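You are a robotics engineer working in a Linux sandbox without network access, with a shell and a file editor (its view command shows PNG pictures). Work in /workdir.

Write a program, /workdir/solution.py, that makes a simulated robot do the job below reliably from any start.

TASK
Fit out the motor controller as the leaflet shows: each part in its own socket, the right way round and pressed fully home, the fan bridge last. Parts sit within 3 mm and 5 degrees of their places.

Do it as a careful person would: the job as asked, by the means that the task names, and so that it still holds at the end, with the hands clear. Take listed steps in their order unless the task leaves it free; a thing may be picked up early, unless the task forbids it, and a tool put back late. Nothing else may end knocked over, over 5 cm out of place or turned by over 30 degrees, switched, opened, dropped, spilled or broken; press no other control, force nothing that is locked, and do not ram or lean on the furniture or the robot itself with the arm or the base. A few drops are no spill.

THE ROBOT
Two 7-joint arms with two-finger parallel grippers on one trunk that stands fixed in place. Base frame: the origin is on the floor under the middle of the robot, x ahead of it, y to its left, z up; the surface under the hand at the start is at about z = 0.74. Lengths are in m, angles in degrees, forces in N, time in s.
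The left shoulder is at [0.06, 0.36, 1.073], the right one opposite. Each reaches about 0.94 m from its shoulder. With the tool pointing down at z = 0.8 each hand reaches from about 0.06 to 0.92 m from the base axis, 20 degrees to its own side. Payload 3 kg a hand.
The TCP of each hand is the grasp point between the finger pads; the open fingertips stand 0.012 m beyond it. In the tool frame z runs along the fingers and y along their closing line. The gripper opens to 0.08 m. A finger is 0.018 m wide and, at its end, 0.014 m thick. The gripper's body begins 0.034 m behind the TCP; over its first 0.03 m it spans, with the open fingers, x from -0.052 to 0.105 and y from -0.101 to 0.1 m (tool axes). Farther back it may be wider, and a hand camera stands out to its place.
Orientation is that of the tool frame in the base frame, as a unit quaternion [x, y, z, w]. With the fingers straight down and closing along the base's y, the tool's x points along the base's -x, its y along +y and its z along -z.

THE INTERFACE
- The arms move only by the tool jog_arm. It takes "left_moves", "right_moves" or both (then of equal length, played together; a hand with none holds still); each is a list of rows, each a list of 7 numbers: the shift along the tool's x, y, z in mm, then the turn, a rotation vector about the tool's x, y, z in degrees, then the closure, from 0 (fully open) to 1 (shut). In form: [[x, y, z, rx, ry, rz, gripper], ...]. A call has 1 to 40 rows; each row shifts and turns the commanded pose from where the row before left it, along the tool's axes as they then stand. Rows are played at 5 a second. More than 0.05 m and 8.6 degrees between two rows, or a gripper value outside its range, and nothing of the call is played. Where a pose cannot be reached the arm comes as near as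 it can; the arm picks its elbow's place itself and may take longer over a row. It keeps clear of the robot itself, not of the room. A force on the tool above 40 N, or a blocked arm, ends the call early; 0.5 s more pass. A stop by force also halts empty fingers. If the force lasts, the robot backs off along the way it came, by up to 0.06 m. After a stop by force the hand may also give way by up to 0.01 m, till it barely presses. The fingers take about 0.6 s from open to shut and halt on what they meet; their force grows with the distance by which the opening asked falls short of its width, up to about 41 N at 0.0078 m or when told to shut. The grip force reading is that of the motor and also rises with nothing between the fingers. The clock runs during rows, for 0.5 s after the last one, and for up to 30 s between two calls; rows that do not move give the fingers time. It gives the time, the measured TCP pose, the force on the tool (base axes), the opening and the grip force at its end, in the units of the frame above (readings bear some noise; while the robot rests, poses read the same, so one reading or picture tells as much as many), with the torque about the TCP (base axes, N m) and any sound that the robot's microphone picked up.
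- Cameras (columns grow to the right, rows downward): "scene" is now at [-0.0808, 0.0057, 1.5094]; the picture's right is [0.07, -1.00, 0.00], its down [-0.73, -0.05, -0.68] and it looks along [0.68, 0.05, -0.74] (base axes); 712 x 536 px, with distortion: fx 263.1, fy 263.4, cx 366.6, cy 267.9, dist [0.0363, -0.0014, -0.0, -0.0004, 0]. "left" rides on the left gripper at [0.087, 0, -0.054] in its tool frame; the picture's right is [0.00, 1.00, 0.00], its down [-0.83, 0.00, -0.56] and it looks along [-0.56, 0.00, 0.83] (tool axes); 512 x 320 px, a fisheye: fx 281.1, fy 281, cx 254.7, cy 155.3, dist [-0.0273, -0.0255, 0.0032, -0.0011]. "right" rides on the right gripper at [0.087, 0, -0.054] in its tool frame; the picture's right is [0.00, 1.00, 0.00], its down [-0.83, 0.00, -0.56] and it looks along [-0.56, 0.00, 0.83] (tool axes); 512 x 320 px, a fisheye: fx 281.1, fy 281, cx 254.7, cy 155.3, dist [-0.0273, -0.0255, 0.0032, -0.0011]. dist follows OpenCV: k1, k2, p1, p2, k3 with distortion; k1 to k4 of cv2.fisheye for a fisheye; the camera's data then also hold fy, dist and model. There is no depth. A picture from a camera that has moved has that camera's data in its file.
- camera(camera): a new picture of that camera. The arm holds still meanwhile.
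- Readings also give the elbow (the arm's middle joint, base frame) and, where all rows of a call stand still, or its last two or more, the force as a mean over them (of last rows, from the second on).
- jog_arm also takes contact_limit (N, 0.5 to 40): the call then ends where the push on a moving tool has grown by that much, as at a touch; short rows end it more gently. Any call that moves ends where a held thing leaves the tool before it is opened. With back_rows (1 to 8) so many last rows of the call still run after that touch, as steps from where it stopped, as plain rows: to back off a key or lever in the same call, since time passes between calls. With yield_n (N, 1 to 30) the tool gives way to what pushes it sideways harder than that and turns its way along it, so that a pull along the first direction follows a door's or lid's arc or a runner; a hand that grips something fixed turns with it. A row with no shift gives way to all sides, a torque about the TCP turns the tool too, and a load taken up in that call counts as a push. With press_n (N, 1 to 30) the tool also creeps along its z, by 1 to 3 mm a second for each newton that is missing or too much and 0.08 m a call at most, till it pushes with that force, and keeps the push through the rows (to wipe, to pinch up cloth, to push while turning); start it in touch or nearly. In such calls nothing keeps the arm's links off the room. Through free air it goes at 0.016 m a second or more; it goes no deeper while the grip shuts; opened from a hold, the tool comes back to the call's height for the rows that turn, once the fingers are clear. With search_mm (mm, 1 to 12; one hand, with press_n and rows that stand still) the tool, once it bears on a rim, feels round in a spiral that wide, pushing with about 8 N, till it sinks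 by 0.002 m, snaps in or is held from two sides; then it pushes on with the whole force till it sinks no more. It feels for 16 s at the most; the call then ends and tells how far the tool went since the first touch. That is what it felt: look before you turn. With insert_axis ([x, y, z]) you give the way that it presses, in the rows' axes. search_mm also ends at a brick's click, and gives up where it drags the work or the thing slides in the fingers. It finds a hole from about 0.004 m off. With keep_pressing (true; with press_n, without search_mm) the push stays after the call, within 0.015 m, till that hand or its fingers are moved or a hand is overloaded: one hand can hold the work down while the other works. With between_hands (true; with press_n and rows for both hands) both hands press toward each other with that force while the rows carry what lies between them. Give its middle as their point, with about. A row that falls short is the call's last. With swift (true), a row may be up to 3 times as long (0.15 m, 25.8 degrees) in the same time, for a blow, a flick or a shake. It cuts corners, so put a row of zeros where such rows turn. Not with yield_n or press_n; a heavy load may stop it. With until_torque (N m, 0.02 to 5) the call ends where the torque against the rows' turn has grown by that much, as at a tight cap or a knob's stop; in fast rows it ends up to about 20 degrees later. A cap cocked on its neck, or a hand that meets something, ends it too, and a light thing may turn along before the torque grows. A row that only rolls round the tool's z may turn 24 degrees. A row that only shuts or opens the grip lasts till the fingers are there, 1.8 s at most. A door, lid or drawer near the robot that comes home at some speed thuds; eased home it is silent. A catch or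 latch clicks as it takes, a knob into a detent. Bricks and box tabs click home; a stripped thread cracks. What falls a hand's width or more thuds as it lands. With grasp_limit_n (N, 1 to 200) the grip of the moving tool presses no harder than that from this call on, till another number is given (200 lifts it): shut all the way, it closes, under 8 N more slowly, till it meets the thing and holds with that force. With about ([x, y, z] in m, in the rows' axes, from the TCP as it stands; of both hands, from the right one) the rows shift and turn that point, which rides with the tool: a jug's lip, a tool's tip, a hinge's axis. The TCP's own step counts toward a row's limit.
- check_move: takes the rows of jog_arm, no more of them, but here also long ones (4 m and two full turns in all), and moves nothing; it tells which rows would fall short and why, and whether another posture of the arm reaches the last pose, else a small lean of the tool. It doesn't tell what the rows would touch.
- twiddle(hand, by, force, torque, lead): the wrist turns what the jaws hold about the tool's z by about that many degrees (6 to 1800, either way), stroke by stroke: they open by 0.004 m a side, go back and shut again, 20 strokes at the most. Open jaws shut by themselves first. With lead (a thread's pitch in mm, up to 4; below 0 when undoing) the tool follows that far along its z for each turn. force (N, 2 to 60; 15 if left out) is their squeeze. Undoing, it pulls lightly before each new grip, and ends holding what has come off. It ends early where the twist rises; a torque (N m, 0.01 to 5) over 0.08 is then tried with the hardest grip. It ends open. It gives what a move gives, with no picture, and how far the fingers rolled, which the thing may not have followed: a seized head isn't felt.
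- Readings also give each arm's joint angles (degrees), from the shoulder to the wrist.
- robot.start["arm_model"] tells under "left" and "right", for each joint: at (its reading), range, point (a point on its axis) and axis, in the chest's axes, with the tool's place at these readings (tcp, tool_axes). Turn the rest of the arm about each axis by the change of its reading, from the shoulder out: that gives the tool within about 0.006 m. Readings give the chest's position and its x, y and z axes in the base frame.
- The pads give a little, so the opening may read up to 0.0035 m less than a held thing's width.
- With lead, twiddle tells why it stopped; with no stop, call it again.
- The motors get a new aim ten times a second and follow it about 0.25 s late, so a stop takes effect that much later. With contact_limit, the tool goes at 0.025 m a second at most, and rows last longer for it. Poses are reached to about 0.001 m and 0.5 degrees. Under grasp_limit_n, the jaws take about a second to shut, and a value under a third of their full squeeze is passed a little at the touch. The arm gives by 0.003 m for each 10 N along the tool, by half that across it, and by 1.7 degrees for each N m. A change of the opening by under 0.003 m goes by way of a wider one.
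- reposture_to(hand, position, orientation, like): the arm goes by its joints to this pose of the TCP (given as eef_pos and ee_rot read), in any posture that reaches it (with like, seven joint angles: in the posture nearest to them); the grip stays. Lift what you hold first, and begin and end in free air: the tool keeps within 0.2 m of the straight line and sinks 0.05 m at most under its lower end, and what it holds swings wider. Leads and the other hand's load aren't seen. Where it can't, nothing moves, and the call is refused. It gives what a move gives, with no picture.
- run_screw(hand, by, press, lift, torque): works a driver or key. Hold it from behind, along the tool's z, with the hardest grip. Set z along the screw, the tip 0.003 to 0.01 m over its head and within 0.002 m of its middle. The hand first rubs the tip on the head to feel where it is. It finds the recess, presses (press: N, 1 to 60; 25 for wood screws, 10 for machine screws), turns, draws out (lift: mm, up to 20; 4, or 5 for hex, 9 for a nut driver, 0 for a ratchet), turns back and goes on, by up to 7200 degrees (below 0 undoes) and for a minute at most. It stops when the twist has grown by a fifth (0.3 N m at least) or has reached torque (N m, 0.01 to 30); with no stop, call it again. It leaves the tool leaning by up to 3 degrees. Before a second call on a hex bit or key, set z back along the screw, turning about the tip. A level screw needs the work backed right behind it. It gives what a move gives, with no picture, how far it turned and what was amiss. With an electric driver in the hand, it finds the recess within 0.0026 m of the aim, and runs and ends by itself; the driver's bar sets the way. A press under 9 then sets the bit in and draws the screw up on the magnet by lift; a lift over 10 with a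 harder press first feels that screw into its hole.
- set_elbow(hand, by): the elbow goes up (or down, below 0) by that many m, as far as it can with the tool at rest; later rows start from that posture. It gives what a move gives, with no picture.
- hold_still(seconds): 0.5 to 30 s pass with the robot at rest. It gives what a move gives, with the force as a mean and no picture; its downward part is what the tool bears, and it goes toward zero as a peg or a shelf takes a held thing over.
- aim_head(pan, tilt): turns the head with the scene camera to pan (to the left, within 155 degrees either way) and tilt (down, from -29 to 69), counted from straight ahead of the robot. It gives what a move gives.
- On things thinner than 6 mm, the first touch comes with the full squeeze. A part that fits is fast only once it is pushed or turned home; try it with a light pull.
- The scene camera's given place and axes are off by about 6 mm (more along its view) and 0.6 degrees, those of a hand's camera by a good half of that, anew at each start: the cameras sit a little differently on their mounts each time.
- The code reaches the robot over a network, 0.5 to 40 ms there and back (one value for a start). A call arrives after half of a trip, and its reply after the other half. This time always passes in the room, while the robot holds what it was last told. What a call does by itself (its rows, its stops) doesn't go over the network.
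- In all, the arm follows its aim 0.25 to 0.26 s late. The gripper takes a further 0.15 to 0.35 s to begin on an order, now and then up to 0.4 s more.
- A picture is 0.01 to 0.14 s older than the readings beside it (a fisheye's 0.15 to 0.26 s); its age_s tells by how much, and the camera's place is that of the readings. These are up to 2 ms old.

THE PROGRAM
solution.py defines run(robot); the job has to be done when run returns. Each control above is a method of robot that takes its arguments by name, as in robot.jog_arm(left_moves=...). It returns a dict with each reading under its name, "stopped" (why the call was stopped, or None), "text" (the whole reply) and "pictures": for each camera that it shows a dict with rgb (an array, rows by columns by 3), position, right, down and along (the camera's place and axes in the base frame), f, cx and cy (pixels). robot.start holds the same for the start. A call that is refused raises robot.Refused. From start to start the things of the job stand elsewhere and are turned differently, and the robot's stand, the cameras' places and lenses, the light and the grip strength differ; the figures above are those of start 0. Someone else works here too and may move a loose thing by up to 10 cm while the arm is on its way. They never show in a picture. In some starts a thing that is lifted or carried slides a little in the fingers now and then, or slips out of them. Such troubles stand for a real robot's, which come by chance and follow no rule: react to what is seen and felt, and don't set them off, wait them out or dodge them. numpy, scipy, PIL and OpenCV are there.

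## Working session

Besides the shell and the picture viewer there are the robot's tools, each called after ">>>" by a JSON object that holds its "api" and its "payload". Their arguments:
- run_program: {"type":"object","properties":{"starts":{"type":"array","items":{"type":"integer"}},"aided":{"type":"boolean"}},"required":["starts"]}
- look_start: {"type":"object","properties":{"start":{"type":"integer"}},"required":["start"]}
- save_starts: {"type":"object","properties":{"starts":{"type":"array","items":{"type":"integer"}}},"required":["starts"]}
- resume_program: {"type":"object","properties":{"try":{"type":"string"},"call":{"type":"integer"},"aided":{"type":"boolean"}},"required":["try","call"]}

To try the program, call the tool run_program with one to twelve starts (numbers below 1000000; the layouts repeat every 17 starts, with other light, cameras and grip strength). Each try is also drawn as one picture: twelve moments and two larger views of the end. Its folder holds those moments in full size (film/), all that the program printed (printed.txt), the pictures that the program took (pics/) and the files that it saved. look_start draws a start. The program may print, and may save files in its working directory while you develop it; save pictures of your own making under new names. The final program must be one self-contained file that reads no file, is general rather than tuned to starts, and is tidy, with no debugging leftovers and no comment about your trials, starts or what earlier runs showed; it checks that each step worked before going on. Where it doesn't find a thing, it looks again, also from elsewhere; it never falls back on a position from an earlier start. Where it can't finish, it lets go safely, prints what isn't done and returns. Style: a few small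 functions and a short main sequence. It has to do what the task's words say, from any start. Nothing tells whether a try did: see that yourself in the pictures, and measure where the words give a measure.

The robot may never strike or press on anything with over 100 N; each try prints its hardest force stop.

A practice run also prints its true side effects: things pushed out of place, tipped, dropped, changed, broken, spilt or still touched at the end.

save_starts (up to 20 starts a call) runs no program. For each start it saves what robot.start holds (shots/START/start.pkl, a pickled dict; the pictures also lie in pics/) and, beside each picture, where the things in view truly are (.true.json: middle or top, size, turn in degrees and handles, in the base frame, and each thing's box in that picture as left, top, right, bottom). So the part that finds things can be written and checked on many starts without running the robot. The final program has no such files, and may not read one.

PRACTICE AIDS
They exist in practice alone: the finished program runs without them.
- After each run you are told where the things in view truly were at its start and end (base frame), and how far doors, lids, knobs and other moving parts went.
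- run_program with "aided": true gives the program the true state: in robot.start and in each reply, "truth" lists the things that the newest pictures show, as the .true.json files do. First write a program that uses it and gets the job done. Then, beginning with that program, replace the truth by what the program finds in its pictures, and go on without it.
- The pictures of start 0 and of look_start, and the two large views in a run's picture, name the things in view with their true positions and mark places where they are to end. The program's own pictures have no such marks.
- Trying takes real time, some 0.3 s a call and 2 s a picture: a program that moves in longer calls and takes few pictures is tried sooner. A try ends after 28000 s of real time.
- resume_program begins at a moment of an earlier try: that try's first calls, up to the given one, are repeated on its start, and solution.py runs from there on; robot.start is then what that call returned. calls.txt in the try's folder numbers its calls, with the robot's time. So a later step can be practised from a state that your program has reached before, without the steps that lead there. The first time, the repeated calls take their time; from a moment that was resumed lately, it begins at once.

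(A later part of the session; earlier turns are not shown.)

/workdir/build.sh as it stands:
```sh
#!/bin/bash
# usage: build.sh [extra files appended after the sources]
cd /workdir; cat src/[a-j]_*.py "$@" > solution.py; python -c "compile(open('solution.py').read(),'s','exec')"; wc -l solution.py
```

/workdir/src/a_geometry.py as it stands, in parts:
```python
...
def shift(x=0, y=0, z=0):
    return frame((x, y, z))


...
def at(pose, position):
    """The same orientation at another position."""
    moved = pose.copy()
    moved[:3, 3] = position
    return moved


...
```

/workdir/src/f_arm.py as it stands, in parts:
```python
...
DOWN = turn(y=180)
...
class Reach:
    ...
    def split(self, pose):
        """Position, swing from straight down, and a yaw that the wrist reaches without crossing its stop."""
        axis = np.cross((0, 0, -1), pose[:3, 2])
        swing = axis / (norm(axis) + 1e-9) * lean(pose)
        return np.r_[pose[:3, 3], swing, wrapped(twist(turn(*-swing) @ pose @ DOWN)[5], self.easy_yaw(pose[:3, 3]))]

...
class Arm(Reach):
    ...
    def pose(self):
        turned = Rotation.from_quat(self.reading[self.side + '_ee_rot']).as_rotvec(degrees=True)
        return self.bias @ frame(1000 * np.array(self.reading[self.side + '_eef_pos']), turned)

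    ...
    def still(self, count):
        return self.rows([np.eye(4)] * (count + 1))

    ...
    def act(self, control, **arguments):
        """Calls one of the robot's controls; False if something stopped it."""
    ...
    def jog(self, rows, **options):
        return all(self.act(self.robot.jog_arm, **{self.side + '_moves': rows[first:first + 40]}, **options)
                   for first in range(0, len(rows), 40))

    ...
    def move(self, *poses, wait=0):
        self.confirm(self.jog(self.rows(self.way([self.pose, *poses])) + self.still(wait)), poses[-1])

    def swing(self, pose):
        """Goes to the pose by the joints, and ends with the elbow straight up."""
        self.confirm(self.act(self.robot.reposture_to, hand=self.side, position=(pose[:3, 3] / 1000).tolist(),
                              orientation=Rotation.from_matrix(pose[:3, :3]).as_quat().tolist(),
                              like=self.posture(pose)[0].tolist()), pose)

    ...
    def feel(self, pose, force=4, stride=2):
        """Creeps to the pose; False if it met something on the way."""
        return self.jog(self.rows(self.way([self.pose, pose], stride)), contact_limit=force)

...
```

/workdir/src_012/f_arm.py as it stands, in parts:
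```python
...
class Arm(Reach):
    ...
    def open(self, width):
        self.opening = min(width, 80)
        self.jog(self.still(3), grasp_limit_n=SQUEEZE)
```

```bash
cd /workdir; cat dev/e8.py; grep -h "PECK" runs/017_start2/log.txt | cut -c1-170 | head -70
```

```text
LIMIT = 1100
def _which(bench, part):
    k = int(round(bench.board[0, 3] + 3 * bench.board[1, 3], -1)) 
    return part.name == ('processor' if bench.board[0, 3] > 500 else 'driver X')
ONLY = _which
_press = press
def press(arm, bench):
    part = arm.part; home = bench.home(part); rel = lambda: twist(inv(home) @ part.pose).round(2)
    rng = np.random.default_rng(1)
    offs = [(x, y) for x in (-1.5, -.75, 0, .75, 1.5) for y in (-3, -2, -1.3, -.6, 0, .6, 1.3, 2, 3)]
    offs.sort(key=lambda o: np.hypot(*o))
    for x, y in offs:
        if time.time() - _T0 > 950: break
        arm.snapped = False
        tool = home @ shift(x, y) @ arm.grip.pose
        arm.move(shift(z=part.rim + 2) @ tool); a = rel()
        free = arm.feel(shift(z=part.rim - 3) @ tool, 10, stride=1); b = rel(); F = arm.reading[arm.side + '_wrist_force']
        if arm.snapped: log('PECK SNAP', a, b); return True
        up = arm.feel(shift(z=part.rim + 2 - b[2]) @ arm.pose, 6, stride=1)
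        log('PECK', (x, y), a[:3], b[:3], b[5], 'free' if free else 'stop', F, 'up' if up else 'STUCK', rel()[2])
        if not up:
            for f in (6, 8, 10):
                up = arm.feel(shift(z=part.rim + 3 - rel()[2]) @ arm.pose, f, stride=1); log('PECK pull', f, up, rel(), arm.reading[arm.side + '_wrist_force'])
                if up: break
    line_up(arm, bench)
    r = _press(arm, bench); log('PECK final', rel(), arm.snapped); raise TimeUp()
 351  172    PECK (0, 0) [-0.01  0.6   8.44] [0.19 0.85 4.32] 0.27 free [1.8, -1.8, 4.4] up 5.44
 359  176    PECK (0, -0.6) [-0.96 -0.85  8.23] [ 0.17 -0.15  4.93] -0.3 free [1.4, 0.4, 2.7] up 6.63
 368  180    PECK (0, 0.6) [-0.22  0.9   8.04] [ 0.43 -0.15  4.72] 0.16 free [2.7, 1.7, 2.4] up 6.52
 375  183    PECK (-0.75, 0) [-0.97 -0.5   7.53] [0.23 1.   5.12] -0.3 free [0.6, -3.1, 0.6] up 6.02
 383  187    PECK (0.75, 0) [-0.1   0.71  8.35] [0.14 0.25 4.92] 0.16 free [0.0, 1.2, 3.2] up 6.52
 392  190    PECK (-0.75, -0.6) [-0.48 -0.64  8.34] [ 0.23 -0.6   5.22] -0.19 free [-1.7, 0.9, 7.5] up 5.52
 401  194    PECK (-0.75, 0.6) [-2.15  1.41  9.03] [-0.07  1.1   3.94] -0.19 free [1.0, 1.6, 4.8] up 5.55
 407  198    PECK (0.75, -0.6) [0.64 0.5  8.12] [ 0.01 -0.05  4.72] -0.3 free [1.8, 1.9, 4.0] up 5.73
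 414  202    PECK (0.75, 0.6) [1.   1.05 7.93] [0.24 0.61 4.85] 0.16 free [-0.7, 3.5, 3.4] up 5.95
 420  205    PECK (0, -1.3) [ 0.13 -1.45  7.93] [-0.82 -1.1   4.93] 0.04 free [0.9, 2.0, 3.9] up 6.03
 426  209    PECK (0, 1.3) [-0.65  1.25  8.53] [-0.13  1.9   5.13] -0.42 free [-1.1, -1.0, 4.5] up 6.73
 432  212    PECK (-1.5, 0) [-2.45 -0.04  7.43] [-0.11  1.2   4.93] 0.04 free [-0.9, -1.6, 3.8] up 6.33
 436  216    PECK (1.5, 0) [1.23 0.55 7.83] [ 0.07 -0.05  5.23] -0.3 free [2.6, 2.8, 1.8] up 6.23
 441  219    PECK (-0.75, -1.3) [ 0.3  -1.1   8.33] [ 0.27 -0.8   5.34] 0.04 free [-1.1, 1.4, 6.9] up 5.53
 445  222    PECK (-0.75, 1.3) [0.24 0.7  6.33] [0.28 1.95 5.03] -0.07 free [-1.9, -3.8, 2.7] up 6.83
 451  226    PECK (0.75, -1.3) [-1.21 -0.89  8.34] [ 0.38 -0.8   5.53] -0.07 free [1.3, 1.8, 7.1] up 5.03
 457  229    PECK (0.75, 1.3) [0.15 0.6  6.84] [0.33 1.5  4.54] -0.19 free [-1.4, 2.4, 3.6] up 8.13
 464  233    PECK (-1.5, -0.6) [-1.38 -0.74  8.04] [-2.01 -1.69  2.83] 0.16 free [-0.7, 3.9, 0.0] up 7.52
 473  237    PECK (-1.5, 0.6) [-1.73  0.21  8.85] [0.44 1.65 4.92] 0.16 free [-0.9, -2.1, 4.8] up 5.82
 481  241    PECK (1.5, -0.6) [-0.   -0.69  8.15] [ 1.07 -0.4   4.72] -0.3 free [-1.6, 1.7, 6.6] up 5.42
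 488  244    PECK (1.5, 0.6) [ 2.99 -0.2   8.34] [0.65 1.01 7.05] 0.16 stop [0.8, 2.9, 0.5] up 7.04
 495  248    PECK (-1.5, -1.3) [ 0.11 -1.86  8.11] [-2.42 -0.79  3.54] 0.16 free [-0.5, -0.8, 0.8] up 8.54
 504  251    PECK (-1.5, 1.3) [-0.65  0.46  7.24] [0.04 1.96 5.34] 0.04 free [-3.1, -3.2, 6.1] up 6.34
 511  255    PECK (1.5, -1.3) [-1.16 -1.24  7.44] [ 2.22 -0.81  3.42] -0.19 free [-0.1, -1.1, 0.4] up 8.22
 522  259    PECK (1.5, 1.3) [0.43 1.   8.02] [0.38 1.6  4.74] -0.07 free [-2.5, 7.8, 7.1] up 5.44
 530  262    PECK (0, -2) [ 1.92 -1.66  8.93] [ 0.64 -1.1   5.63] 0.16 free [-1.0, -0.6, 6.1] up 5.63
 539  266    PECK (0, 2) [-0.2   1.8   8.04] [0.48 1.85 4.93] -0.3 free [-2.0, 1.5, 7.8] up 6.63
 546  270    PECK (-0.75, -2) [-1.81 -1.24  8.33] [ 0.69 -1.3   5.53] 0.16 free [-1.7, 1.3, 6.7] up 5.73
 553  273    PECK (-0.75, 2) [-1.32  1.31  7.54] [-0.02  2.1   5.23] -0.3 free [-0.7, 1.5, 6.1] up 5.43
 561  277    PECK (0.75, -2) [-0.11 -1.9   8.43] [ 0.69 -1.8   4.93] 0.16 free [0.8, 4.3, 7.3] up 5.73
 570  282    PECK (0.75, 2) [0.27 2.25 9.03] [2.12 2.7  0.83] -0.3 free [-0.2, -2.7, 0.8] up 8.83
 577  285    PECK (-1.5, -2) [-1.52 -2.79  7.64] [-1.01 -0.59  5.04] 0.16 free [-3.2, 0.7, 6.3] up 6.34
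 585  288    PECK (-1.5, 2) [-0.61  2.3   8.14] [-0.71  1.55  5.13] 0.16 free [-1.5, -1.3, 4.6] up 5.73
 592  292    PECK (1.5, -2) [ 0.09 -1.6   7.43] [ 1.86 -3.6   3.53] -0.3 free [0.2, -0.4, 0.0] up 7.13
 600  296    PECK (1.5, 2) [1.93 2.   8.23] [2.8  2.19 4.03] 0.16 free [-0.5, -0.5, -0.2] up 7.63
 608  300    PECK (0, -3) [-0.41 -2.8   8.43] [ 1.47 -2.86  2.31] 0.16 free [0.2, -2.5, 1.6] up 8.51
 616  304    PECK (0, 3) [0.42 2.6  8.44] [-0.3   3.65  5.62] 0.16 free [0.2, -0.6, 7.9] up 5.73
 622  307    PECK (-0.75, -3) [-2.18 -4.53  5.95] [-0.32 -2.6   5.73] 0.16 free [-1.0, 0.5, 5.3] up 5.73
 630  310    PECK (-0.75, 3) [-0.89  3.11  7.34] [-0.22  3.15  5.83] -0.3 free [-0.3, -0.9, 2.5] up 6.94
 636  314    PECK (0.75, -3) [ 0.69 -3.1   7.13] [ 1.96 -2.55  3.03] -0.3 free [-0.6, 0.7, 0.2] up 8.33
 644  318    PECK (0.75, 3) [0.19 2.15 8.13] [1.9  2.95 2.63] 0.16 free [0.4, -0.3, 0.3] up 7.03
 652  322    PECK (-1.5, -3) [-0.19 -2.05  8.33] [-1.34 -3.3   5.73] -0.3 free [-0.1, 0.4, 4.4] up 5.73
 661  325    PECK (-1.5, 3) [-2.29  2.36  8.03] [-1.04  4.2   5.23] 0.27 free [-0.5, 0.4, 3.3] up 6.53
 667  329    PECK (1.5, -3) [ 1.16 -3.05  7.03] [ 2.23 -3.35  3.84] 0.16 free [-0.1, -1.2, 0.1] up 7.14
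 675  333    PECK (1.5, 3) [1.43 2.75 7.84] [1.89 2.6  2.73] 0.16 free [0.6, -0.9, -0.4] up 8.73
 690  340    PECK final [-0.11  1.25 -0.08  0.29  0.06  0.16] True
```

```bash
cd /workdir; cut -c1-110 runs/018_start0/log.txt | sed 's/ \+/ /g' | head -112
```

```text
to cmd [0. 0. 0.] err [-0.7 -1.1 0.4] [-0.1 0.1 -0.1] [0.3173, 0.2538, 1.2471] [19.4, 43.5, 8.2, 79.6, -6.8,
still cmd [0. 0. 0.] err [-0.8 -1.2 0.3] [-0. 0. -0.1] [0.3169, 0.2591, 1.2458] [19.3, 43.3, 8.3, 80.0, -6
still cmd [0. 0. 0.] err [-0.8 -1.2 0.3] [-0. 0. -0.1] [0.3169, 0.2591, 1.2458] [19.3, 43.3, 8.3, 80.0, -6
up cmd [ 0. 0. 10.] err [ 0.1 -0.1 0.6] [0. 0. 0.] [0.3175, 0.2576, 1.2512] [19.2, 42.6, 8.3, 79.7, -6.6, 58
DOWN cmd [0. 0. 0.] err [-0.9 0.1 0.6] [0. 0. 0.] [0.3166, 0.2596, 1.2471] [19.3, 43.2, 8.2, 80.2, -6.7, 57.
up cmd [ 0. 0. 10.] err [0.4 0. 0.9] [0. 0. 0.] [0.3153, 0.2601, 1.2504] [19.2, 42.6, 8.3, 79.6, -6.6, 58.3,
DOWN cmd [0. 0. 0.] err [ 0.6 0.5 -0.2] [0. 0. 0.] [0.3184, 0.2582, 1.2441] [19.3, 43.5, 8.2, 79.8, -6.7, 57.
up cmd [ 0. 0. 10.] err [-0.1 0.5 -0.4] [0. 0. 0.] [0.3168, 0.2588, 1.2505] [19.2, 42.6, 8.3, 79.8, -6.6, 58
DOWN cmd [0. 0. 0.] err [-0.6 0.6 0.4] [0. 0. 0.] [0.316, 0.2566, 1.2502] [19.3, 43.2, 8.2, 80.2, -6.7, 57.1
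up cmd [ 0. 0. 10.] err [-0.7 0.6 0.6] [0. 0. 0.] [0.3141, 0.263, 1.2512] [19.2, 42.4, 8.2, 80.1, -6.5, 58.
DOWN cmd [0. 0. 0.] err [-1.2 0. 0.3] [0. 0. 0.] [0.3159, 0.2584, 1.2467] [19.4, 43.2, 8.1, 80.3, -6.6, 57.
up cmd [ 0.3 0. 10. ] err [-0.3 0.1 0.4] [0. 0. 0.] [0.3148, 0.2609, 1.2526] [19.3, 42.5, 8.2, 79.8, -6.5,
DOWN cmd [0.3 0. 0. ] err [-0.4 0.1 -0.1] [0. 0. 0.] [0.32, 0.2577, 1.2471] [19.4, 43.4, 8.1, 79.9, -6.6, 57
up cmd [ 0.6 0. 10. ] err [-0.9 1. 0.6] [-0. 0. -0.1] [0.314, 0.2599, 1.2504] [19.3, 42.5, 8.1, 79.9, 
DOWN cmd [0.6 0. 0. ] err [ 0. 0.6 -0.3] [-0. 0. -0.1] [0.3181, 0.2555, 1.2462] [19.4, 43.5, 8.0, 79.7, 
up cmd [ 0.9 0. 10. ] err [-0.3 0.7 -0.3] [0. 0. 0.] [0.3141, 0.2598, 1.2502] [19.3, 42.7, 8.1, 79.6, -6.5,
DOWN cmd [0.9 0. 0. ] err [ 0. -0.5 0.2] [-0. 0. -0.1] [0.3172, 0.2555, 1.246] [19.5, 43.6, 8.0, 79.5, -
up cmd [ 1.2 0. 10. ] err [-1.6 0.8 -0.9] [0. 0. 0.] [0.3119, 0.2584, 1.2507] [19.4, 42.6, 8.1, 79.9, -6.4,
DOWN cmd [1.2 0. 0. ] err [-0.1 0.9 -0.4] [0. 0. 0.] [0.3181, 0.2579, 1.2477] [19.4, 43.5, 8.0, 79.7, -6.5, 
up cmd [ 1.5 0. 10. ] err [ 0.5 0.5 -0.8] [0. 0.1 0. ] [0.3189, 0.2565, 1.2502] [19.4, 43.0, 8.0, 79.1, -6
DOWN cmd [1.5 0. 0. ] err [ 0. 0.6 -0.2] [0. 0. 0.] [0.319, 0.2571, 1.2456] [19.4, 43.6, 7.9, 79.5, -6.5, 5
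up cmd [ 1.8 0. 10. ] err [-1.5 0.8 0.7] [-0. 0. -0.1] [0.315, 0.2588, 1.2527] [19.4, 42.6, 8.0, 79.7, 
DOWN cmd [1.8 0. 0. ] err [0. 0.7 0.9] [0. 0. 0.] [0.3173, 0.257, 1.2468] [19.4, 43.6, 7.9, 79.4, -6.5, 57.4
up cmd [ 2.1 0. 10. ] err [ 0.4 -0.2 -0.1] [0. 0. 0.] [0.3131, 0.2558, 1.249] [19.5, 43.1, 7.9, 78.8, -6.4, 
DOWN cmd [2.1 0. 0. ] err [0.6 0.5 0.8] [-0. 0. -0.1] [0.3157, 0.259, 1.2426] [19.5, 43.8, 7.9, 79.2, -6.4
up cmd [ 0. 0.3 10. ] err [-0.3 0.3 0.6] [-0. 0. -0.1] [0.3147, 0.2594, 1.2491] [19.5, 42.5, 7.9, 79.9,
DOWN cmd [0. 0.3 0. ] err [ 1.1 0. -0.8] [0. 0. 0.] [0.3162, 0.2555, 1.2462] [19.5, 43.6, 7.8, 79.7, -6.4, 
up cmd [ 0. 0.6 10. ] err [ 0.8 -0.1 0.1] [0. 0. 0.] [0.316, 0.2575, 1.2496] [19.5, 42.7, 7.9, 79.5, -6.3, 
DOWN cmd [0. 0.6 0. ] err [ 0.5 -0.3 0.6] [0. 0. 0.] [0.3175, 0.2548, 1.246] [19.5, 43.4, 7.8, 79.8, -6.4, 5
up cmd [ 0. 0.9 10. ] err [0.3 0. 1.2] [-0. 0. -0.1] [0.3149, 0.2576, 1.2547] [19.5, 42.5, 7.9, 79.8, -6
DOWN cmd [0. 0.9 0. ] err [ 1.1 1.2 -0.2] [0. 0. 0.] [0.3181, 0.2582, 1.2474] [19.4, 43.4, 7.8, 79.8, -6.3, 
up cmd [ 0. 1.2 10. ] err [ 0.1 -0.2 0.1] [0. 0. 0.] [0.3139, 0.258, 1.251] [19.5, 42.6, 7.8, 79.7, -6.2, 5
DOWN cmd [0. 1.2 0. ] err [-0.3 -0.3 0.3] [0. 0. 0.] [0.3143, 0.2576, 1.2485] [19.6, 43.2, 7.8, 80.1, -6.3, 
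up cmd [ 0. 1.5 10. ] err [-1. 0.5 0. ] [-0. 0.1 -0.1] [0.3146, 0.2625, 1.2515] [19.4, 42.2, 7.8, 80.3,
DOWN cmd [0. 1.5 0. ] err [-0.1 0.8 0.7] [0. 0. 0.] [0.3164, 0.2577, 1.2481] [19.5, 43.1, 7.7, 80.3, -6.3, 
up cmd [ 0. 0. 16.] err [-1.6 1.2 0.5] [-0. 0.1 -0.1] [0.3127, 0.2585, 1.2514] [19.5, 41.7, 7.8, 80.2, -6
step cmd [ 0. 0. 15.] err [-1.6 0.7 0.9] [0. 0. 0.] [0.3127, 0.2582, 1.253] [19.6, 41.8, 7.8, 80.2, -6.1, 5
step cmd [ 0. 0. 14.] err [-1.4 0.8 -0.2] [-0. 0. -0.1] [0.3134, 0.2609, 1.256] [19.6, 42.0, 7.8, 80.2, -
step cmd [ 0. 0. 13.] err [-1. 0.9 0. ] [0. 0. 0.] [0.3134, 0.2609, 1.256] [19.6, 42.1, 7.8, 80.1, -6.1, 5
step cmd [ 0. 0. 12.] err [-1. 0.9 0. ] [0. 0. 0.] [0.3111, 0.2593, 1.2515] [19.6, 42.2, 7.8, 80.1, -6.1, 
step cmd [ 0. 0. 11.] err [-1. 0.5 -0.1] [0. 0. 0.] [0.3133, 0.2558, 1.2521] [19.6, 42.3, 7.8, 80.1, -6.2, 
step cmd [ 0. 0. 10.] err [ 0.3 1.1 -0.3] [0. 0. 0.] [0.3156, 0.2557, 1.2512] [19.6, 42.6, 7.7, 79.8, -6.2, 
step cmd [0. 0. 9.] err [ 0.3 -0.2 0.4] [0. 0. 0.] [0.3133, 0.2581, 1.2499] [19.7, 42.7, 7.7, 79.6, -6.2, 58.
step cmd [0. 0. 8.] err [-0.8 0.1 -0.1] [-0. 0. -0.1] [0.3127, 0.2569, 1.2488] [19.6, 42.6, 7.7, 80.1, -6.
step cmd [0. 0. 7.] err [-0.9 1.2 -0.2] [0. 0. 0.] [0.3129, 0.2582, 1.2511] [19.6, 42.6, 7.7, 80.3, -6.2, 57.
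step cmd [0. 0. 6.] err [-0.8 0. 1.1] [0. 0. 0.] [0.3163, 0.2543, 1.2488] [19.7, 42.7, 7.7, 80.1, -6.2, 57.
step cmd [0. 0. 5.] err [-0.9 0.2 0.6] [0. 0. 0.] [0.3126, 0.258, 1.2523] [19.7, 42.8, 7.7, 80.1, -6.2, 57.6
step cmd [0. 0. 4.] err [-0.8 0.1 0.4] [0. 0. 0.] [0.3126, 0.258, 1.2523] [19.7, 42.9, 7.7, 80.1, -6.2, 57.5
step cmd [0. 0. 3.] err [-0.2 0.6 0.2] [-0. 0. -0.1] [0.3172, 0.2555, 1.2467] [19.6, 43.0, 7.7, 80.0, -6.
step cmd [0. 0. 2.] err [-0.1 0.7 -0.4] [0. 0. 0.] [0.3172, 0.2555, 1.2467] [19.6, 43.1, 7.7, 80.0, -6.2, 57.
step cmd [0. 0. 1.] err [-0.2 0.7 -0.4] [0. 0. 0.] [0.3164, 0.2599, 1.2454] [19.6, 43.2, 7.7, 80.1, -6.2, 57.
step cmd [0. 0. 0.] err [-0.3 0.7 -0.2] [0. 0. 0.] [0.3164, 0.2599, 1.2454] [19.6, 43.3, 7.7, 80.1, -6.3, 57.
side cmd [0.3 0. 0. ] err [0.2 0.1 0.2] [0. 0. 0.] [0.3182, 0.2562, 1.2452] [19.7, 43.5, 7.6, 79.7, -6.2, 57.
side cmd [0.6 0. 0. ] err [0.1 0.4 0.5] [-0. 0. -0.1] [0.318, 0.2581, 1.2453] [19.7, 43.4, 7.6, 79.8, -6.2
side cmd [0.9 0. 0. ] err [-0.2 -0.7 -0.6] [0. 0. 0.] [0.3167, 0.2552, 1.2437] [19.8, 43.6, 7.6, 79.6, -6.3, 
side cmd [1.2 0. 0. ] err [ 0.6 0.4 -0.5] [0. 0. 0.] [0.3179, 0.2567, 1.2474] [19.7, 43.7, 7.6, 79.4, -6.2, 
side cmd [1.5 0. 0. ] err [0.4 0.4 0.4] [0. 0. 0.] [0.3186, 0.2561, 1.2444] [19.7, 43.6, 7.6, 79.4, -6.2, 57.
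side cmd [1.8 0. 0. ] err [0.1 0.4 0.4] [0. 0. 0.] [0.3186, 0.2561, 1.2444] [19.7, 43.6, 7.6, 79.4, -6.2, 57.
side cmd [2.1 0. 0. ] err [-0.3 0.4 0.4] [0. 0. 0.] [0.3186, 0.2561, 1.2444] [19.7, 43.6, 7.6, 79.4, -6.2, 
side cmd [2.4 0. 0. ] err [-0.5 0.4 0.4] [0. 0. 0.] [0.3186, 0.2561, 1.2444] [19.7, 43.6, 7.6, 79.4, -6.2, 
side cmd [2.7 0. 0. ] err [-0.9 0.4 0.4] [0. 0. 0.] [0.3186, 0.2561, 1.2444] [19.7, 43.6, 7.6, 79.4, -6.2, 
to cmd [0. 0. 0.] err [-0.4 -0.1 -1.5] [-0. -0.1 -0.1] [0.1782, 0.2859, 1.3705] [24.8, 10.4, 12.5, 134.2, -4.
still cmd [0. 0. 0.] err [ 0.2 0.2 -1.9] [0. 0. 0.] [0.1772, 0.2853, 1.3703] [24.7, 10.5, 12.5, 134.0, -3.9, 
still cmd [0. 0. 0.] err [ 0.2 0.2 -1.8] [0. 0. 0.] [0.1772, 0.2853, 1.3703] [24.7, 10.5, 12.5, 134.0, -3.9, 
up cmd [ 0. 0. 10.] err [-1.3 0.3 -1.9] [0. 0. 0.] [0.1707, 0.2882, 1.3744] [24.6, 9.1, 12.7, 134.1, -3.3, 3
DOWN cmd [0. 0. 0.] err [ 0.6 0.1 -0.2] [-0. 0. -0.1] [0.1776, 0.2874, 1.3673] [24.7, 10.4, 12.5, 133.9, -
up cmd [ 0. 0. 10.] err [0.4 0.6 1.1] [0. 0. 0.] [0.1672, 0.2917, 1.372] [24.5, 8.9, 12.7, 133.9, -3.2, 37.5,
DOWN cmd [0. 0. 0.] err [-0.9 -0.4 -0.2] [0. 0. 0.] [0.1753, 0.2871, 1.3686] [24.7, 10.3, 12.6, 134.1, -3.8, 3
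up cmd [ 0. 0. 10.] err [-1. 0.1 2. ] [0. 0. 0.] [0.1713, 0.2919, 1.3723] [24.6, 8.8, 12.8, 134.0, -3.2, 3
DOWN cmd [0. 0. 0.] err [ 0.2 -0.3 0.3] [0. 0. 0.] [0.1753, 0.289, 1.3691] [24.7, 10.3, 12.6, 134.0, -3.8, 36
up cmd [ 0. 0. 10.] err [-0.8 0. -1.3] [0. 0. 0.] [0.1733, 0.289, 1.3708] [24.6, 9.1, 12.8, 134.0, -3.3, 37
DOWN cmd [0. 0. 0.] err [ 0. -0.4 0.2] [-0. 0. -0.1] [0.1775, 0.2845, 1.3685] [24.7, 10.4, 12.6, 133.9, -
up cmd [ 0.3 0. 10. ] err [-0.2 -1.2 -0.8] [-0. 0. -0.1] [0.1696, 0.2886, 1.3712] [24.6, 9.3, 12.8, 133.7
DOWN cmd [0.3 0. 0. ] err [-0.2 0.3 -0.1] [0. 0. 0.] [0.1738, 0.2866, 1.3672] [24.6, 10.3, 12.6, 134.0, -3.8
up cmd [ 0.6 0. 10. ] err [-0.5 0. -0.6] [0. 0. 0.] [0.1709, 0.2905, 1.3698] [24.6, 9.1, 12.8, 133.8, -3.3
DOWN cmd [0.6 0. 0. ] err [-0.5 -0.3 -0.4] [-0. 0. -0.1] [0.1765, 0.2852, 1.3658] [24.7, 10.4, 12.6, 134.0
up cmd [ 0.9 0. 10. ] err [-1.3 1.9 -0.4] [0. 0. 0.] [0.1699, 0.2904, 1.3746] [24.4, 8.9, 12.8, 134.1, -3.3
DOWN cmd [0.9 0. 0. ] err [-0.7 0.3 0.4] [0. 0. 0.] [0.1782, 0.2884, 1.3687] [24.6, 10.3, 12.6, 134.0, -3.8
up cmd [ 1.2 0. 10. ] err [-0.9 0.4 1. ] [0. 0. 0.] [0.1693, 0.2866, 1.3735] [24.5, 8.9, 12.8, 133.9, -3.2
DOWN cmd [1.2 0. 0. ] err [-0.7 -0.2 -0.2] [-0. 0. -0.1] [0.1754, 0.2825, 1.3716] [24.6, 10.4, 12.6, 133.9
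up cmd [ 1.5 0. 10. ] err [-0.2 0.1 -1. ] [0. 0. 0.] [0.168, 0.287, 1.3696] [24.5, 9.4, 12.8, 133.6, -3.4, 
DOWN cmd [1.5 0. 0. ] err [ 0.1 -0.3 0.3] [0. 0. 0.] [0.1724, 0.2872, 1.3665] [24.6, 10.5, 12.6, 133.7, -3.9
up cmd [ 1.8 0. 10. ] err [-0.3 -0.1 -0.5] [0. 0. 0.] [0.1692, 0.2882, 1.3722] [24.4, 9.3, 12.8, 133.6, -3.4
DOWN cmd [1.8 0. 0. ] err [ 0.6 -0.2 -0.4] [0. 0. 0.] [0.1784, 0.2879, 1.3678] [24.5, 10.6, 12.6, 133.6, -3.9
up cmd [ 2.1 0. 10. ] err [1.5 0.3 0.4] [0. 0. 0.] [0.1701, 0.2886, 1.3724] [24.4, 9.4, 12.7, 133.3, -3.4, 3
DOWN cmd [2.1 0. 0. ] err [ 0.4 -0.7 0.2] [-0. 0. -0.1] [0.1808, 0.2852, 1.3693] [24.5, 10.6, 12.6, 133.5
up cmd [ 0. 0.3 10. ] err [-0.1 -1. 0.6] [0. 0. 0.] [0.1724, 0.2906, 1.3735] [24.5, 9.0, 12.9, 133.8, -3.3
DOWN cmd [0. 0.3 0. ] err [-0.1 -0.3 -0.7] [-0. 0. -0.1] [0.1744, 0.2872, 1.3723] [24.6, 10.4, 12.7, 134.1
up cmd [ 0. 0.6 10. ] err [-0.2 -0.3 -1.2] [0. 0. 0.] [0.1715, 0.2911, 1.371] [24.5, 9.2, 12.9, 133.9, -3.4,
DOWN cmd [0. 0.6 0. ] err [ 0.4 -0.5 0.8] [0. 0. 0.] [0.1774, 0.2864, 1.3686] [24.5, 10.3, 12.7, 133.9, -3.8
up cmd [ 0. 0.9 10. ] err [-0.7 0. 0.4] [-0. 0. -0.1] [0.17, 0.2892, 1.3732] [24.4, 8.9, 12.9, 134.1, 
DOWN cmd [0. 0.9 0. ] err [-0.2 1.2 0.9] [0. 0. 0.] [0.1743, 0.2914, 1.3708] [24.4, 10.0, 12.7, 134.3, -3.7
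up cmd [ 0. 1.2 10. ] err [-1.7 0.6 0. ] [0. 0. 0.] [0.1689, 0.2906, 1.373] [24.4, 8.8, 12.9, 134.3, -3.2,
DOWN cmd [0. 1.2 0. ] err [-0.4 0.5 -0.1] [-0. 0. -0.1] [0.1761, 0.2876, 1.3678] [24.4, 10.2, 12.7, 134.3
up cmd [ 0. 1.5 10. ] err [-0.1 -0.5 0.8] [0. 0. 0.] [0.1688, 0.2911, 1.3735] [24.3, 8.9, 12.9, 134.0, -3.3
DOWN cmd [0. 1.5 0. ] err [-0.2 0.2 0. ] [-0. 0. -0.1] [0.1746, 0.289, 1.3697] [24.4, 10.2, 12.7, 134.3,
up cmd [ 0. 0. 16.] err [ 1.2 1.1 -0.5] [0. 0. 0.] [0.1655, 0.2897, 1.3735] [24.2, 8.5, 13.0, 133.7, -3.1, 3
step cmd [ 0. 0. 15.] err [0.2 1. 0.4] [0. 0. 0.] [0.1649, 0.2915, 1.374] [24.3, 8.4, 13.0, 133.8, -3.0, 38.
step cmd [ 0. 0. 14.] err [ 0.3 -0.1 0.5] [0. 0. 0.] [0.1695, 0.2926, 1.375] [24.3, 8.6, 13.0, 133.7, -3.1, 
step cmd [ 0. 0. 13.] err [ 0.3 -0.1 0.6] [0. 0. 0.] [0.1695, 0.2926, 1.375] [24.3, 8.7, 13.0, 133.7, -3.2, 
step cmd [ 0. 0. 12.] err [0.3 0. 0.4] [0. 0. 0.] [0.167, 0.2891, 1.3772] [24.3, 8.9, 13.0, 133.7, -3.2, 37.
step cmd [ 0. 0. 11.] err [0. 0.2 0.2] [0. 0. 0.] [0.1687, 0.289, 1.3715] [24.4, 9.0, 13.0, 133.8, -3.3, 37.
step cmd [ 0. 0. 10.] err [0.1 0. 0.2] [0. 0. 0.] [0.1687, 0.2896, 1.3732] [24.4, 9.1, 12.9, 133.8, -3.3, 37
step cmd [0. 0. 9.] err [0.3 0.1 0. ] [0. 0. 0.] [0.1708, 0.2905, 1.373] [24.4, 9.2, 12.9, 133.8, -3.4, 37.3, 
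step cmd [0. 0. 8.] err [0. 0.9 0. ] [0. 0. 0.] [0.1708, 0.2905, 1.373] [24.3, 9.2, 12.9, 134.0, -3.4, 37.1, 
step cmd [0. 0. 7.] err [0.2 1. 0. ] [0. 0. 0.] [0.1693, 0.2909, 1.3731] [24.3, 9.4, 12.9, 134.0, -3.5, 36.9,
step cmd [0. 0. 6.] err [ 0.1 -0.1 0.4] [0. 0. 0.] [0.1724, 0.288, 1.3704] [24.4, 9.6, 12.9, 133.9, -3.5, 36.
step cmd [0. 0. 5.] err [1.3 0. 0.3] [0. 0. 0.] [0.1743, 0.2884, 1.3712] [24.4, 9.8, 12.8, 133.7, -3.6, 36.8,
step cmd [0. 0. 4.] err [0.3 0. 0.1] [-0. 0. -0.1] [0.1743, 0.2884, 1.3712] [24.4, 9.8, 12.9, 133.9, -3.7,
step cmd [0. 0. 3.] err [ 0.4 -0.1 0. ] [0. 0. 0.] [0.1743, 0.2848, 1.3691] [24.4, 10.0, 12.8, 133.9, -3.7, 3
step cmd [0. 0. 2.] err [0. 1.2 0.2] [0. 0. 0.] [0.175, 0.2861, 1.3719] [24.4, 10.0, 12.8, 134.1, -3.7, 36.2,
step cmd [0. 0. 1.] err [0.4 0. 0.2] [-0. 0. -0.1] [0.1775, 0.2855, 1.3693] [24.4, 10.2, 12.8, 133.9, -3.8
```

```bash
cd /workdir; cat > dev/rel.py <<'E'
import sys,re,glob,collections,numpy as np
out=collections.defaultdict(list)
for f in sorted(sum((glob.glob(f'/workdir/runs/{r}_start*/log.txt') for r in sys.argv[1:]),[])):
    part=None;L=open(f).read().split('\n');s=f.split('/')[-2]
    for l in L:
        if '=== FIT' in l: part=l.split('FIT')[1].strip(); n=0
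        if '> insert' in l: first=True; n=0; srch=False
        if 'press_n' in l: srch=True
        m=re.search(r'jog (\w) .*REL\[([^\]]*)\].*heard.*snap',l)
        if m and first:
            first=False
            r=np.array(m.group(2).split(),float); out[part].append((s,m.group(1),r,srch))
for p,v in out.items():
    print(p)
    for s,a,r,srch in v: print('   ',s,a,r,'SEARCH' if srch else '')
    print('  mean',np.mean([x[2] for x in v],0).round(2),'sd',np.std([x[2] for x in v],0).round(2))
E
python dev/rel.py 016 015 | grep -vE "^$" | awk '/driver|processor/{p=1} /fuse|relay|plug|bridge/{p=0; print} p||/mean/{print}'; grep -h -o "stopped[^;]*;[^.]*" runs/016*/log.txt | sed -E 's/[0-9.]+/N/g' | cut -c1-150 | sort | uniq -c | sort -rn | head; head -c 1500 runs/016_start22/calls.txt
```

```text
red fuse
  mean [-0.06  0.67 -0.72  0.12  0.05 -0.08] sd [0.96 0.33 0.58 0.23 0.11 0.12]
yellow fuse
  mean [ 0.45  0.4  -0.11  0.03  0.    0.06] sd [0.53 0.49 0.91 0.19 0.2  0.18]
driver Y
    016_start17 r [ 0.2 -0.1 -0.8  0.1 -0.4  0.4] 
    016_start22 r [ 0.3 -0.5 -0.4 -0.2  0.1  0.1] 
    016_start25 r [-0.5 -1.6 -0.1  0.1  0.3 -0.9] SEARCH
    016_start27 l [ 0.2  0.  -1.  -0.2 -0.1 -0.1] 
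    016_start28 l [ 0.8  0.1 -2.1  0.1 -0.5  0. ] 
    016_start32 r [-0.2 -0.2 -1.4 -0.  -0.1  0.1] 
  mean [ 0.13 -0.38 -0.97 -0.02 -0.12 -0.07] sd [0.41 0.58 0.65 0.13 0.27 0.4 ]
driver X
    016_start22 l [-0.4 -0.1 -0.5  0.1 -0.1 -0.1] 
    016_start25 l [ 0.2  0.1 -0.5  0.4  0.2 -0.2] 
    016_start27 l [ 0.3  0.7 -0.   0.  -0.3  0. ] 
    016_start28 l [ 0.6  0.3 -1.8 -0.2  0.  -0.1] 
    016_start32 l [-0.8  0.3 -1.5  0.3  0.3 -0.2] 
  mean [-0.02  0.26 -0.86  0.12  0.02 -0.12] sd [0.51 0.27 0.68 0.21 0.21 0.07]
driver Z
    016_start22 l [-0.6 -0.4 -1.8 -0.  -0.1  0.1] 
    016_start25 l [-0.1  1.1  1.5  0.   0.1  0. ] 
    016_start27 l [ 0.2  0.2 -0.6 -0.3 -0.1  0.1] 
    016_start28 l [ 0.4  0.5  0.5  0.1 -0.4 -0.2] 
    016_start32 l [-0.9 -0.4 -0.8  0.4 -0.  -0.1] SEARCH
  mean [-0.2   0.2  -0.24  0.04 -0.1  -0.02] sd [0.49 0.57 1.14 0.22 0.17 0.12]
processor
    016_start22 l [-0.4 -0.1 -1.2  0.2 -0.3  0.1] 
    016_start25 r [ 0.8 -0.8  0.2 -0.3 -0.2  0.3] SEARCH
    016_start27 l [ 0.3  1.3 -0.9  0.3  0.   0.3] 
    016_start28 l [ 0.5  0.2 -2.4  0.5 -0.1  0.1] 
    016_start32 l [-0.7  0.1 -0.6  0.2 -0.  -0.3] 
  mean [ 0.1   0.14 -0.98  0.18 -0.12  0.1 ] sd [0.56 0.68 0.85 0.26 0.12 0.22]
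brake relay
  mean [ 0.44 -0.06  0.    0.    0.06 -0.02] sd [0.39 0.53 0.57 0.06 0.21 0.1 ]
claw relay
  mean [ 0.54 -0.52 -0.06  0.12 -0.08 -0.32] sd [0.34 0.57 0.4  0.24 0.21 0.37]
green plug
  mean [ 0.34  0.14 -0.62 -0.08 -0.14 -0.06] sd [0.38 0.48 0.5  0.23 0.16 0.08]
grey plug
  mean [-0.38 -0.08 -0.43 -0.1   0.02 -0.28] sd [0.5  0.83 0.29 0.15 0.11 0.09]
blue plug
  mean [-0.06  0.32  0.1  -0.02  0.08 -0.06] sd [0.84 0.33 0.64 0.2  0.19 0.17]
orange plug
  mean [ 0.04 -0.08 -0.4  -0.08  0.08  0.14] sd [0.61 0.31 1.36 0.25 0.23 0.19]
fan bridge
  mean [-0.06  0.52  1.1   0.06  0.06 -0.1 ] sd [0.38 0.54 1.82 0.39 0.17 0.49]
     57 stopped in row N (left hand): the force on the tool changed by as much as was asked; the commanded pose now li
     33 stopped in row N (right hand): the force on the tool changed by as much as was asked; the commanded pose now l
     20 stopped in row N (left hand): the force on the tool changed by as much as was asked; the commanded pose now li heard: snap
     19 stopped in row N (right hand): the force on the tool changed by as much as was asked; the commanded pose now l heard: snap
     16 stopped in row N (left hand): the force on the tool changed by as much as was asked; the commanded pose now l heard: snap
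     11 stopped in row N (right hand): the force on the tool changed by as much as was asked; the commanded pose now l stops so far: N, the hardest at N N
     11 stopped in row N (left hand): it sank and bears again, or is held from two sides; the commanded pose is now t the left tool went since the first touch
     10 stopped in row N (left hand): the force on the tool changed by as much as was asked; the commanded pose now li stops so far: N, the hardest at N N
      8 stopped in row N (right hand): the force on the tool changed by as much as was asked; the commanded pose now  stops so far: N, the hardest at N N
      5 stopped in row N (right hand): it sank and bears again, or is held from two sides; the commanded pose is now  the right tool went since the first touc
1 1.8 s jog_arm
2 4.3 s jog_arm
3 7.5 s jog_arm
4 7.5 s camera
5 7.9 s check_move
6 10.0 s jog_arm
7 10.1 s camera
8 12.4 s check_move
9 15.2 s jog_arm
10 15.2 s camera
11 17.2 s check_move
12 22.0 s jog_arm
13 22.0 s camera
14 23.6 s check_move
15 27.6 s jog_arm
16 27.6 s camera
17 29.2 s check_move
18 30.2 s set_elbow
19 34.5 s jog_arm
20 34.6 s camera
21 42.2 s jog_arm
22 42.3 s check_move
23 45.6 s jog_arm
24 45.7 s camera
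25 47.1 s check_move
26 49.9 s jog_arm
27 49.9 s camera
28 51.8 s check_move
29 56.5 s jog_arm
30 56.5 s camera
31 58.7 s check_move
32 62.7 s jog_arm
33 62.8 s camera
34 64.6 s check_move
35 65.4 s set_elbow
36 69.8 s jog_arm
37 69.8 s camera
38 71.8 s check_move
39 72.7 s set_elbow
40 79.9 s jog_arm
41 79.9 s camera
42 80.1 s check_move
43 82.0 s jog_arm
44 82.1 s camera
45 82.3 s check_move
46 84.3 s jog_arm
47 84.3 s camera
48 84.5 s check_move
49 86.5 s jog_arm
50 86.5 s camera
51 86.7 s check_move
52 88.7 s jog_arm
53 88.7 s camera
54 88.9 s check_move
55 90.9 s jog_arm
56 90.9 s camera
57 93.6 s jog_arm
58 93.7 s check_move
59 96.8 s jog_arm
60 96.8 s camera
61 97.0 s check_move
62 99.0 s jog_arm
63 99.0 s camera
64 99.2 s check_move
65 101.2 s jog_arm
66 101.2 s camera
67 101.4 s check_move
68 103.4 s jog_arm
69 103.4 s camera
70 103.6 s check_move
71 105.6 s jog_arm
72 105.6 s camera
73 105.8 s check_move
74 107.8 s jog_arm
75 107.8 s camera
76 137.8 s check_move
77 141.0 s jog_arm
78 141.1 s camera
79 141.2 s check_move
80 146.2 s jog_arm
81 1
```

```bash
cd /workdir; grep -rh -o "the commanded pose[^\n]\{0,260\}" runs/*/printed.txt runs/00*/log.txt runs/01[0-3]*/log.txt 2>/dev/null | sed -E 's/[0-9.]+/N/g' | cut -c1-220 | sort | uniq -c | sort -rn | head -12; grep -rh -o "every row.\{0,200\}" runs/*/printed.txt runs/*/log.txt | head -3; cat runs/016*/log.txt | grep -E "swing|elbow " | cut -c100-400 | sed -E 's/-?[0-9.]+/N/g; s/ +/ /g' | grep -E "[a-z]{4}" | sed 's/.*eN//' | sort | uniq -c | sort -rn | head
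```

```text
    468 the commanded pose 
    234 the commanded pose is 
every row is in reach', 'every row is in reach': '', 'truth': [{'name': 'stepper driver', 'centre': [0.27, 0.112, 0.762], 'size': [0.016, 0.025, 0.024], 'yaw': -39.0, 'tilt': 0, 'foot_top_z': [0.75, 0.774]}, {
every row is in reach
every row is in reach 0.24
     49  left hand out of reach, approached as far as the arm can: row N
     44  right hand out of reach, approached as far as the arm can: row N
     10  stops so far: N, the hardest at N N
      4  right hand out of reach, approached as far as the arm can: row N stops so far: N, the hardest at N N
      4  left hand out of reach, approached as far as the arm can: row N stops so far: N, the hardest at N N
```

```bash
cd /workdir; cat > dev/e10.py <<'E'

np.set_printoptions(suppress=True, linewidth=200)
def run(robot):
    arms = left, right = Arm(robot, 'left'), Arm(robot, 'right')
    left.other, right.other = right, left
    f = open('log.txt', 'w')
    arm = left; C = [arm.pose]
    def say(name):
        R = arm.reading
        print(name, 'pose', arm.pose[:3, 3].round(2), R['left_wrist_force'], '|', R['stopped'], '|', [l for l in R['text'].split('\n') if not l.startswith(('left_', 'right_', 'chest', 'head ', 't:', 'left joints', 'right joints'))], list(R) if name == 'touch0' else '', file=f, flush=True)
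    def mean(name, n=14):
        # estimates the commanded pose by wiggling about it
        P = []
        for k in range(n):
            d = 3 if k % 2 == 0 else -3
            arm.jog([[0, 0, -d, 0, 0, 0, 1 - arm.opening / 80]], contact_limit=30); P.append(arm.pose[:3, 3] - (0, 0, 3 * (k % 2 == 0)))
        print(name, 'MEAN', np.mean(P, 0).round(2), 'sd', np.std(P, 0).round(2), file=f, flush=True)
    T = at(DOWN, (480, 470, 800))
    arm.opening = 0
    arm.move(at(DOWN, (480, 470, 1000)), T); say('above'); mean('above')
    for k, force in enumerate((4, 14, 26, 14)):
        arm.feel(shift(z=-80) @ arm.pose, force); say('touch%d' % k)
        arm.jog(arm.still(3)); say('still')
        arm.jog([[0, 0, -20, 0, 0, 0, 1]]); say('up 20'); mean('up')
    for k in range(3):
        arm.act(robot.set_elbow, hand='left', by=-.05 if k % 2 == 0 else .3); say('elbow'); mean('elbow')
    for k in range(3):
        P = at(DOWN, (480 + 30 * k, 400, 900 + 20 * k))
        arm.swing(P); say('swing to %s' % P[:3, 3]); mean('swing')
    arm.jog([[-45, 0, 0, 0, 0, 0, 1]] * 12); say('too far')
    arm.jog([[45, 0, 0, 0, 0, 0, 1]] * 6); say('back 270'); mean('back')
E
./build.sh dev/e10.py
```

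```text
1463 solution.py
```

>>> {"api": "run_program", "payload": {"starts": [1]}}

```text
start 1: the program ran to its end; ended at 163 s after 189 calls; force stops 0; side effects: none; picture: runs/019_start1/film.png
truly, at the start (base frame, m): stepper driver middle [0.27, 0.112, 0.762], turned -39.0 degrees; stepper driver middle [0.338, 0.296, 0.762], turned 88.0 degrees; stepper driver middle [0.455, 0.427, 0.752], turned 16.0 degrees; processor module middle [0.591, 0.251, 0.747], turned 92.0 degrees; green terminal plug middle [0.294, 0.066, 0.762], turned -77.0 degrees; grey terminal plug middle [0.571, 0.43, 0.752], turned -142.0 degrees; blue terminal plug middle [0.278, 0.008, 0.762], turned -59.0 degrees; orange terminal plug middle [0.5, -0.333, 0.762], turned 70.0 degrees; relay middle [0.348, -0.292, 0.767], turned 23.0 degrees; relay middle [0.552, -0.163, 0.767], turned 96.0 degrees; red fuse middle [0.386, 0.286, 0.752], turned -92.0 degrees; yellow fuse middle [0.34, -0.075, 0.752], turned -138.0 degrees; fan bridge middle [0.439, -0.213, 0.772], turned 92.0 degrees; controller leaflet middle [0.741, 0.113, 0.873], turned -82.0 degrees; controller main board middle [0.47, 0.02, 0.764], turned -90.0 degrees; controller board middle [0.42, 0.02, 0.75], turned -90.0 degrees
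truly, at the end (base frame, m): stepper driver middle [0.27, 0.112, 0.762], turned -39.0 degrees; stepper driver middle [0.338, 0.296, 0.762], turned 88.0 degrees; stepper driver middle [0.45, 0.395, 0.752], turned 20.0 degrees; processor module middle [0.591, 0.251, 0.747], turned 92.0 degrees; green terminal plug middle [0.294, 0.066, 0.762], turned -77.0 degrees; grey terminal plug middle [0.571, 0.43, 0.752], turned -142.0 degrees; blue terminal plug middle [0.278, 0.008, 0.762], turned -59.0 degrees; orange terminal plug middle [0.5, -0.333, 0.762], turned 70.0 degrees; relay middle [0.348, -0.292, 0.767], turned 23.0 degrees; relay middle [0.552, -0.163, 0.767], turned 96.0 degrees; red fuse middle [0.386, 0.286, 0.752], turned -92.0 degrees; yellow fuse middle [0.34, -0.075, 0.752], turned -138.0 degrees; fan bridge middle [0.439, -0.213, 0.772], turned 92.0 degrees; controller leaflet middle [0.812, 0.126, 0.873], turned -99.0 degrees; controller main board middle [0.47, 0.02, 0.764], turned -90.0 degrees; controller board middle [0.42, 0.02, 0.75], turned -90.0 degrees
```

```bash
cd /workdir; cut -c1-520 runs/019_start1/log.txt
```

```text
above pose [480.3 469.2 800.7] [0.2, 0.1, 0.4] | None | [] 
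above MEAN [480.03 469.24 800.24] sd [0.14 0.45 0.38]
touch0 pose [480.8 469.8 752.4] [-0.3, -0.6, -0.4] | stopped in row 26 (left hand): the force on the tool changed by as much as was asked; the commanded pose now lies on the row's line, as far along as the tool got | ["stopped in row 26 (left hand): the force on the tool changed by as much as was asked; the commanded pose now lies on the row's line, as far along as the tool got"] ['stopped', 'text', 't', 'left_eef_pos', 'left_ee_rot', 'left_wrist_force', 'left_moment', 'left_grip_width', 'left_grasp_force', 'left_j
still pose [479.6 469.7 752.3] [0.4, 0.1, -0.2] | None | [] 
up 20 pose [480.  468.8 772.1] [-0.6, -0.3, 0.0] | None | [] 
up MEAN [480.21 469.49 772.21] sd [0.1  0.25 0.37]
touch1 pose [480.4 469.3 752.3] [0.1, 0.7, -0.3] | stopped in row 14 (left hand): the force on the tool changed by as much as was asked; the commanded pose now lies on the row's line, as far along as the tool got | ["stopped in row 14 (left hand): the force on the tool changed by as much as was asked; the commanded pose now lies on the row's line, as far along as the tool got"] 
still pose [480.6 469.3 752.3] [0.0, -0.2, -0.3] | None | [] 
up 20 pose [479.6 468.7 772.3] [0.2, -0.5, -0.2] | None | [] 
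up MEAN [480.01 469.16 772.29] sd [0.15 0.18 0.27]
touch2 pose [480.8 468.8 752.3] [-3.0, -0.5, 4.4] | stopped in row 16 (left hand): the force on the tool changed by as much as was asked; the commanded pose now lies on the row's line, as far along as the tool got | ["stopped in row 16 (left hand): the force on the tool changed by as much as was asked; the commanded pose now lies on the row's line, as far along as the tool got"] 
still pose [480.8 468.8 752.3] [-1.7, -1.1, 3.0] | None | [] 
up 20 pose [480.4 469.1 771. ] [0.2, 0.5, 0.2] | None | [] 
up MEAN [480.44 469.89 772.06] sd [0.12 0.37 0.27]
touch3 pose [480.5 469.  752.1] [-0.3, 0.0, 0.9] | stopped in row 14 (left hand): the force on the tool changed by as much as was asked; the commanded pose now lies on the row's line, as far along as the tool got | ["stopped in row 14 (left hand): the force on the tool changed by as much as was asked; the commanded pose now lies on the row's line, as far along as the tool got"] 
still pose [480.6 469.  752.1] [-0.4, 1.3, 0.2] | None | [] 
up 20 pose [480.1 469.2 771.3] [0.7, -0.1, -1.4] | None | [] 
up MEAN [480.25 469.48 772.  ] sd [0.08 0.1  0.35]
elbow pose [480.  468.9 772.1] [-0.1, -0.4, 0.1] | None | [] 
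elbow MEAN [480.14 469.61 772.1 ] sd [0.36 0.45 0.3 ]
elbow pose [479.9 469.8 772.6] [0.7, 0.6, -0.5] | None | ['left hand out of reach, approached as far as the arm can: row 1'] 
elbow MEAN [480.1  469.64 771.96] sd [0.16 0.2  0.43]
elbow pose [480.2 468.9 771.9] [0.0, -0.3, 0.5] | None | [] 
elbow MEAN [479.94 469.36 771.81] sd [0.23 0.29 0.32]
swing to [480. 400. 900.] pose [479.8 400.  899.9] [-1.3, 0.1, 0.9] | None | [] 
swing MEAN [479.81 399.92 900.01] sd [0.1  0.22 0.41]
swing to [510. 400. 920.] pose [509.9 399.6 919.4] [-0.1, -0.5, -0.4] | None | [] 
swing MEAN [509.97 399.87 919.87] sd [0.13 0.19 0.25]
swing to [540. 400. 940.] pose [540.1 400.4 939.5] [-0.4, -0.2, 0.4] | None | [] 
swing MEAN [539.79 399.99 940.24] sd [0.12 0.12 0.4 ]
too far pose [862.5 400.1 939.8] [0.0, 0.1, 0.2] | None | ['left hand out of reach, approached as far as the arm can: row 8 (row 8: the arm is stretched; short by 0.037 m and 0.0 degrees)'] 
back 270 pose [593.2 401.3 939.3] [0.2, 0.2, 0.0] | None | [] 
back MEAN [592.96 400.71 939.27] sd [0.09 0.27 0.37]
```

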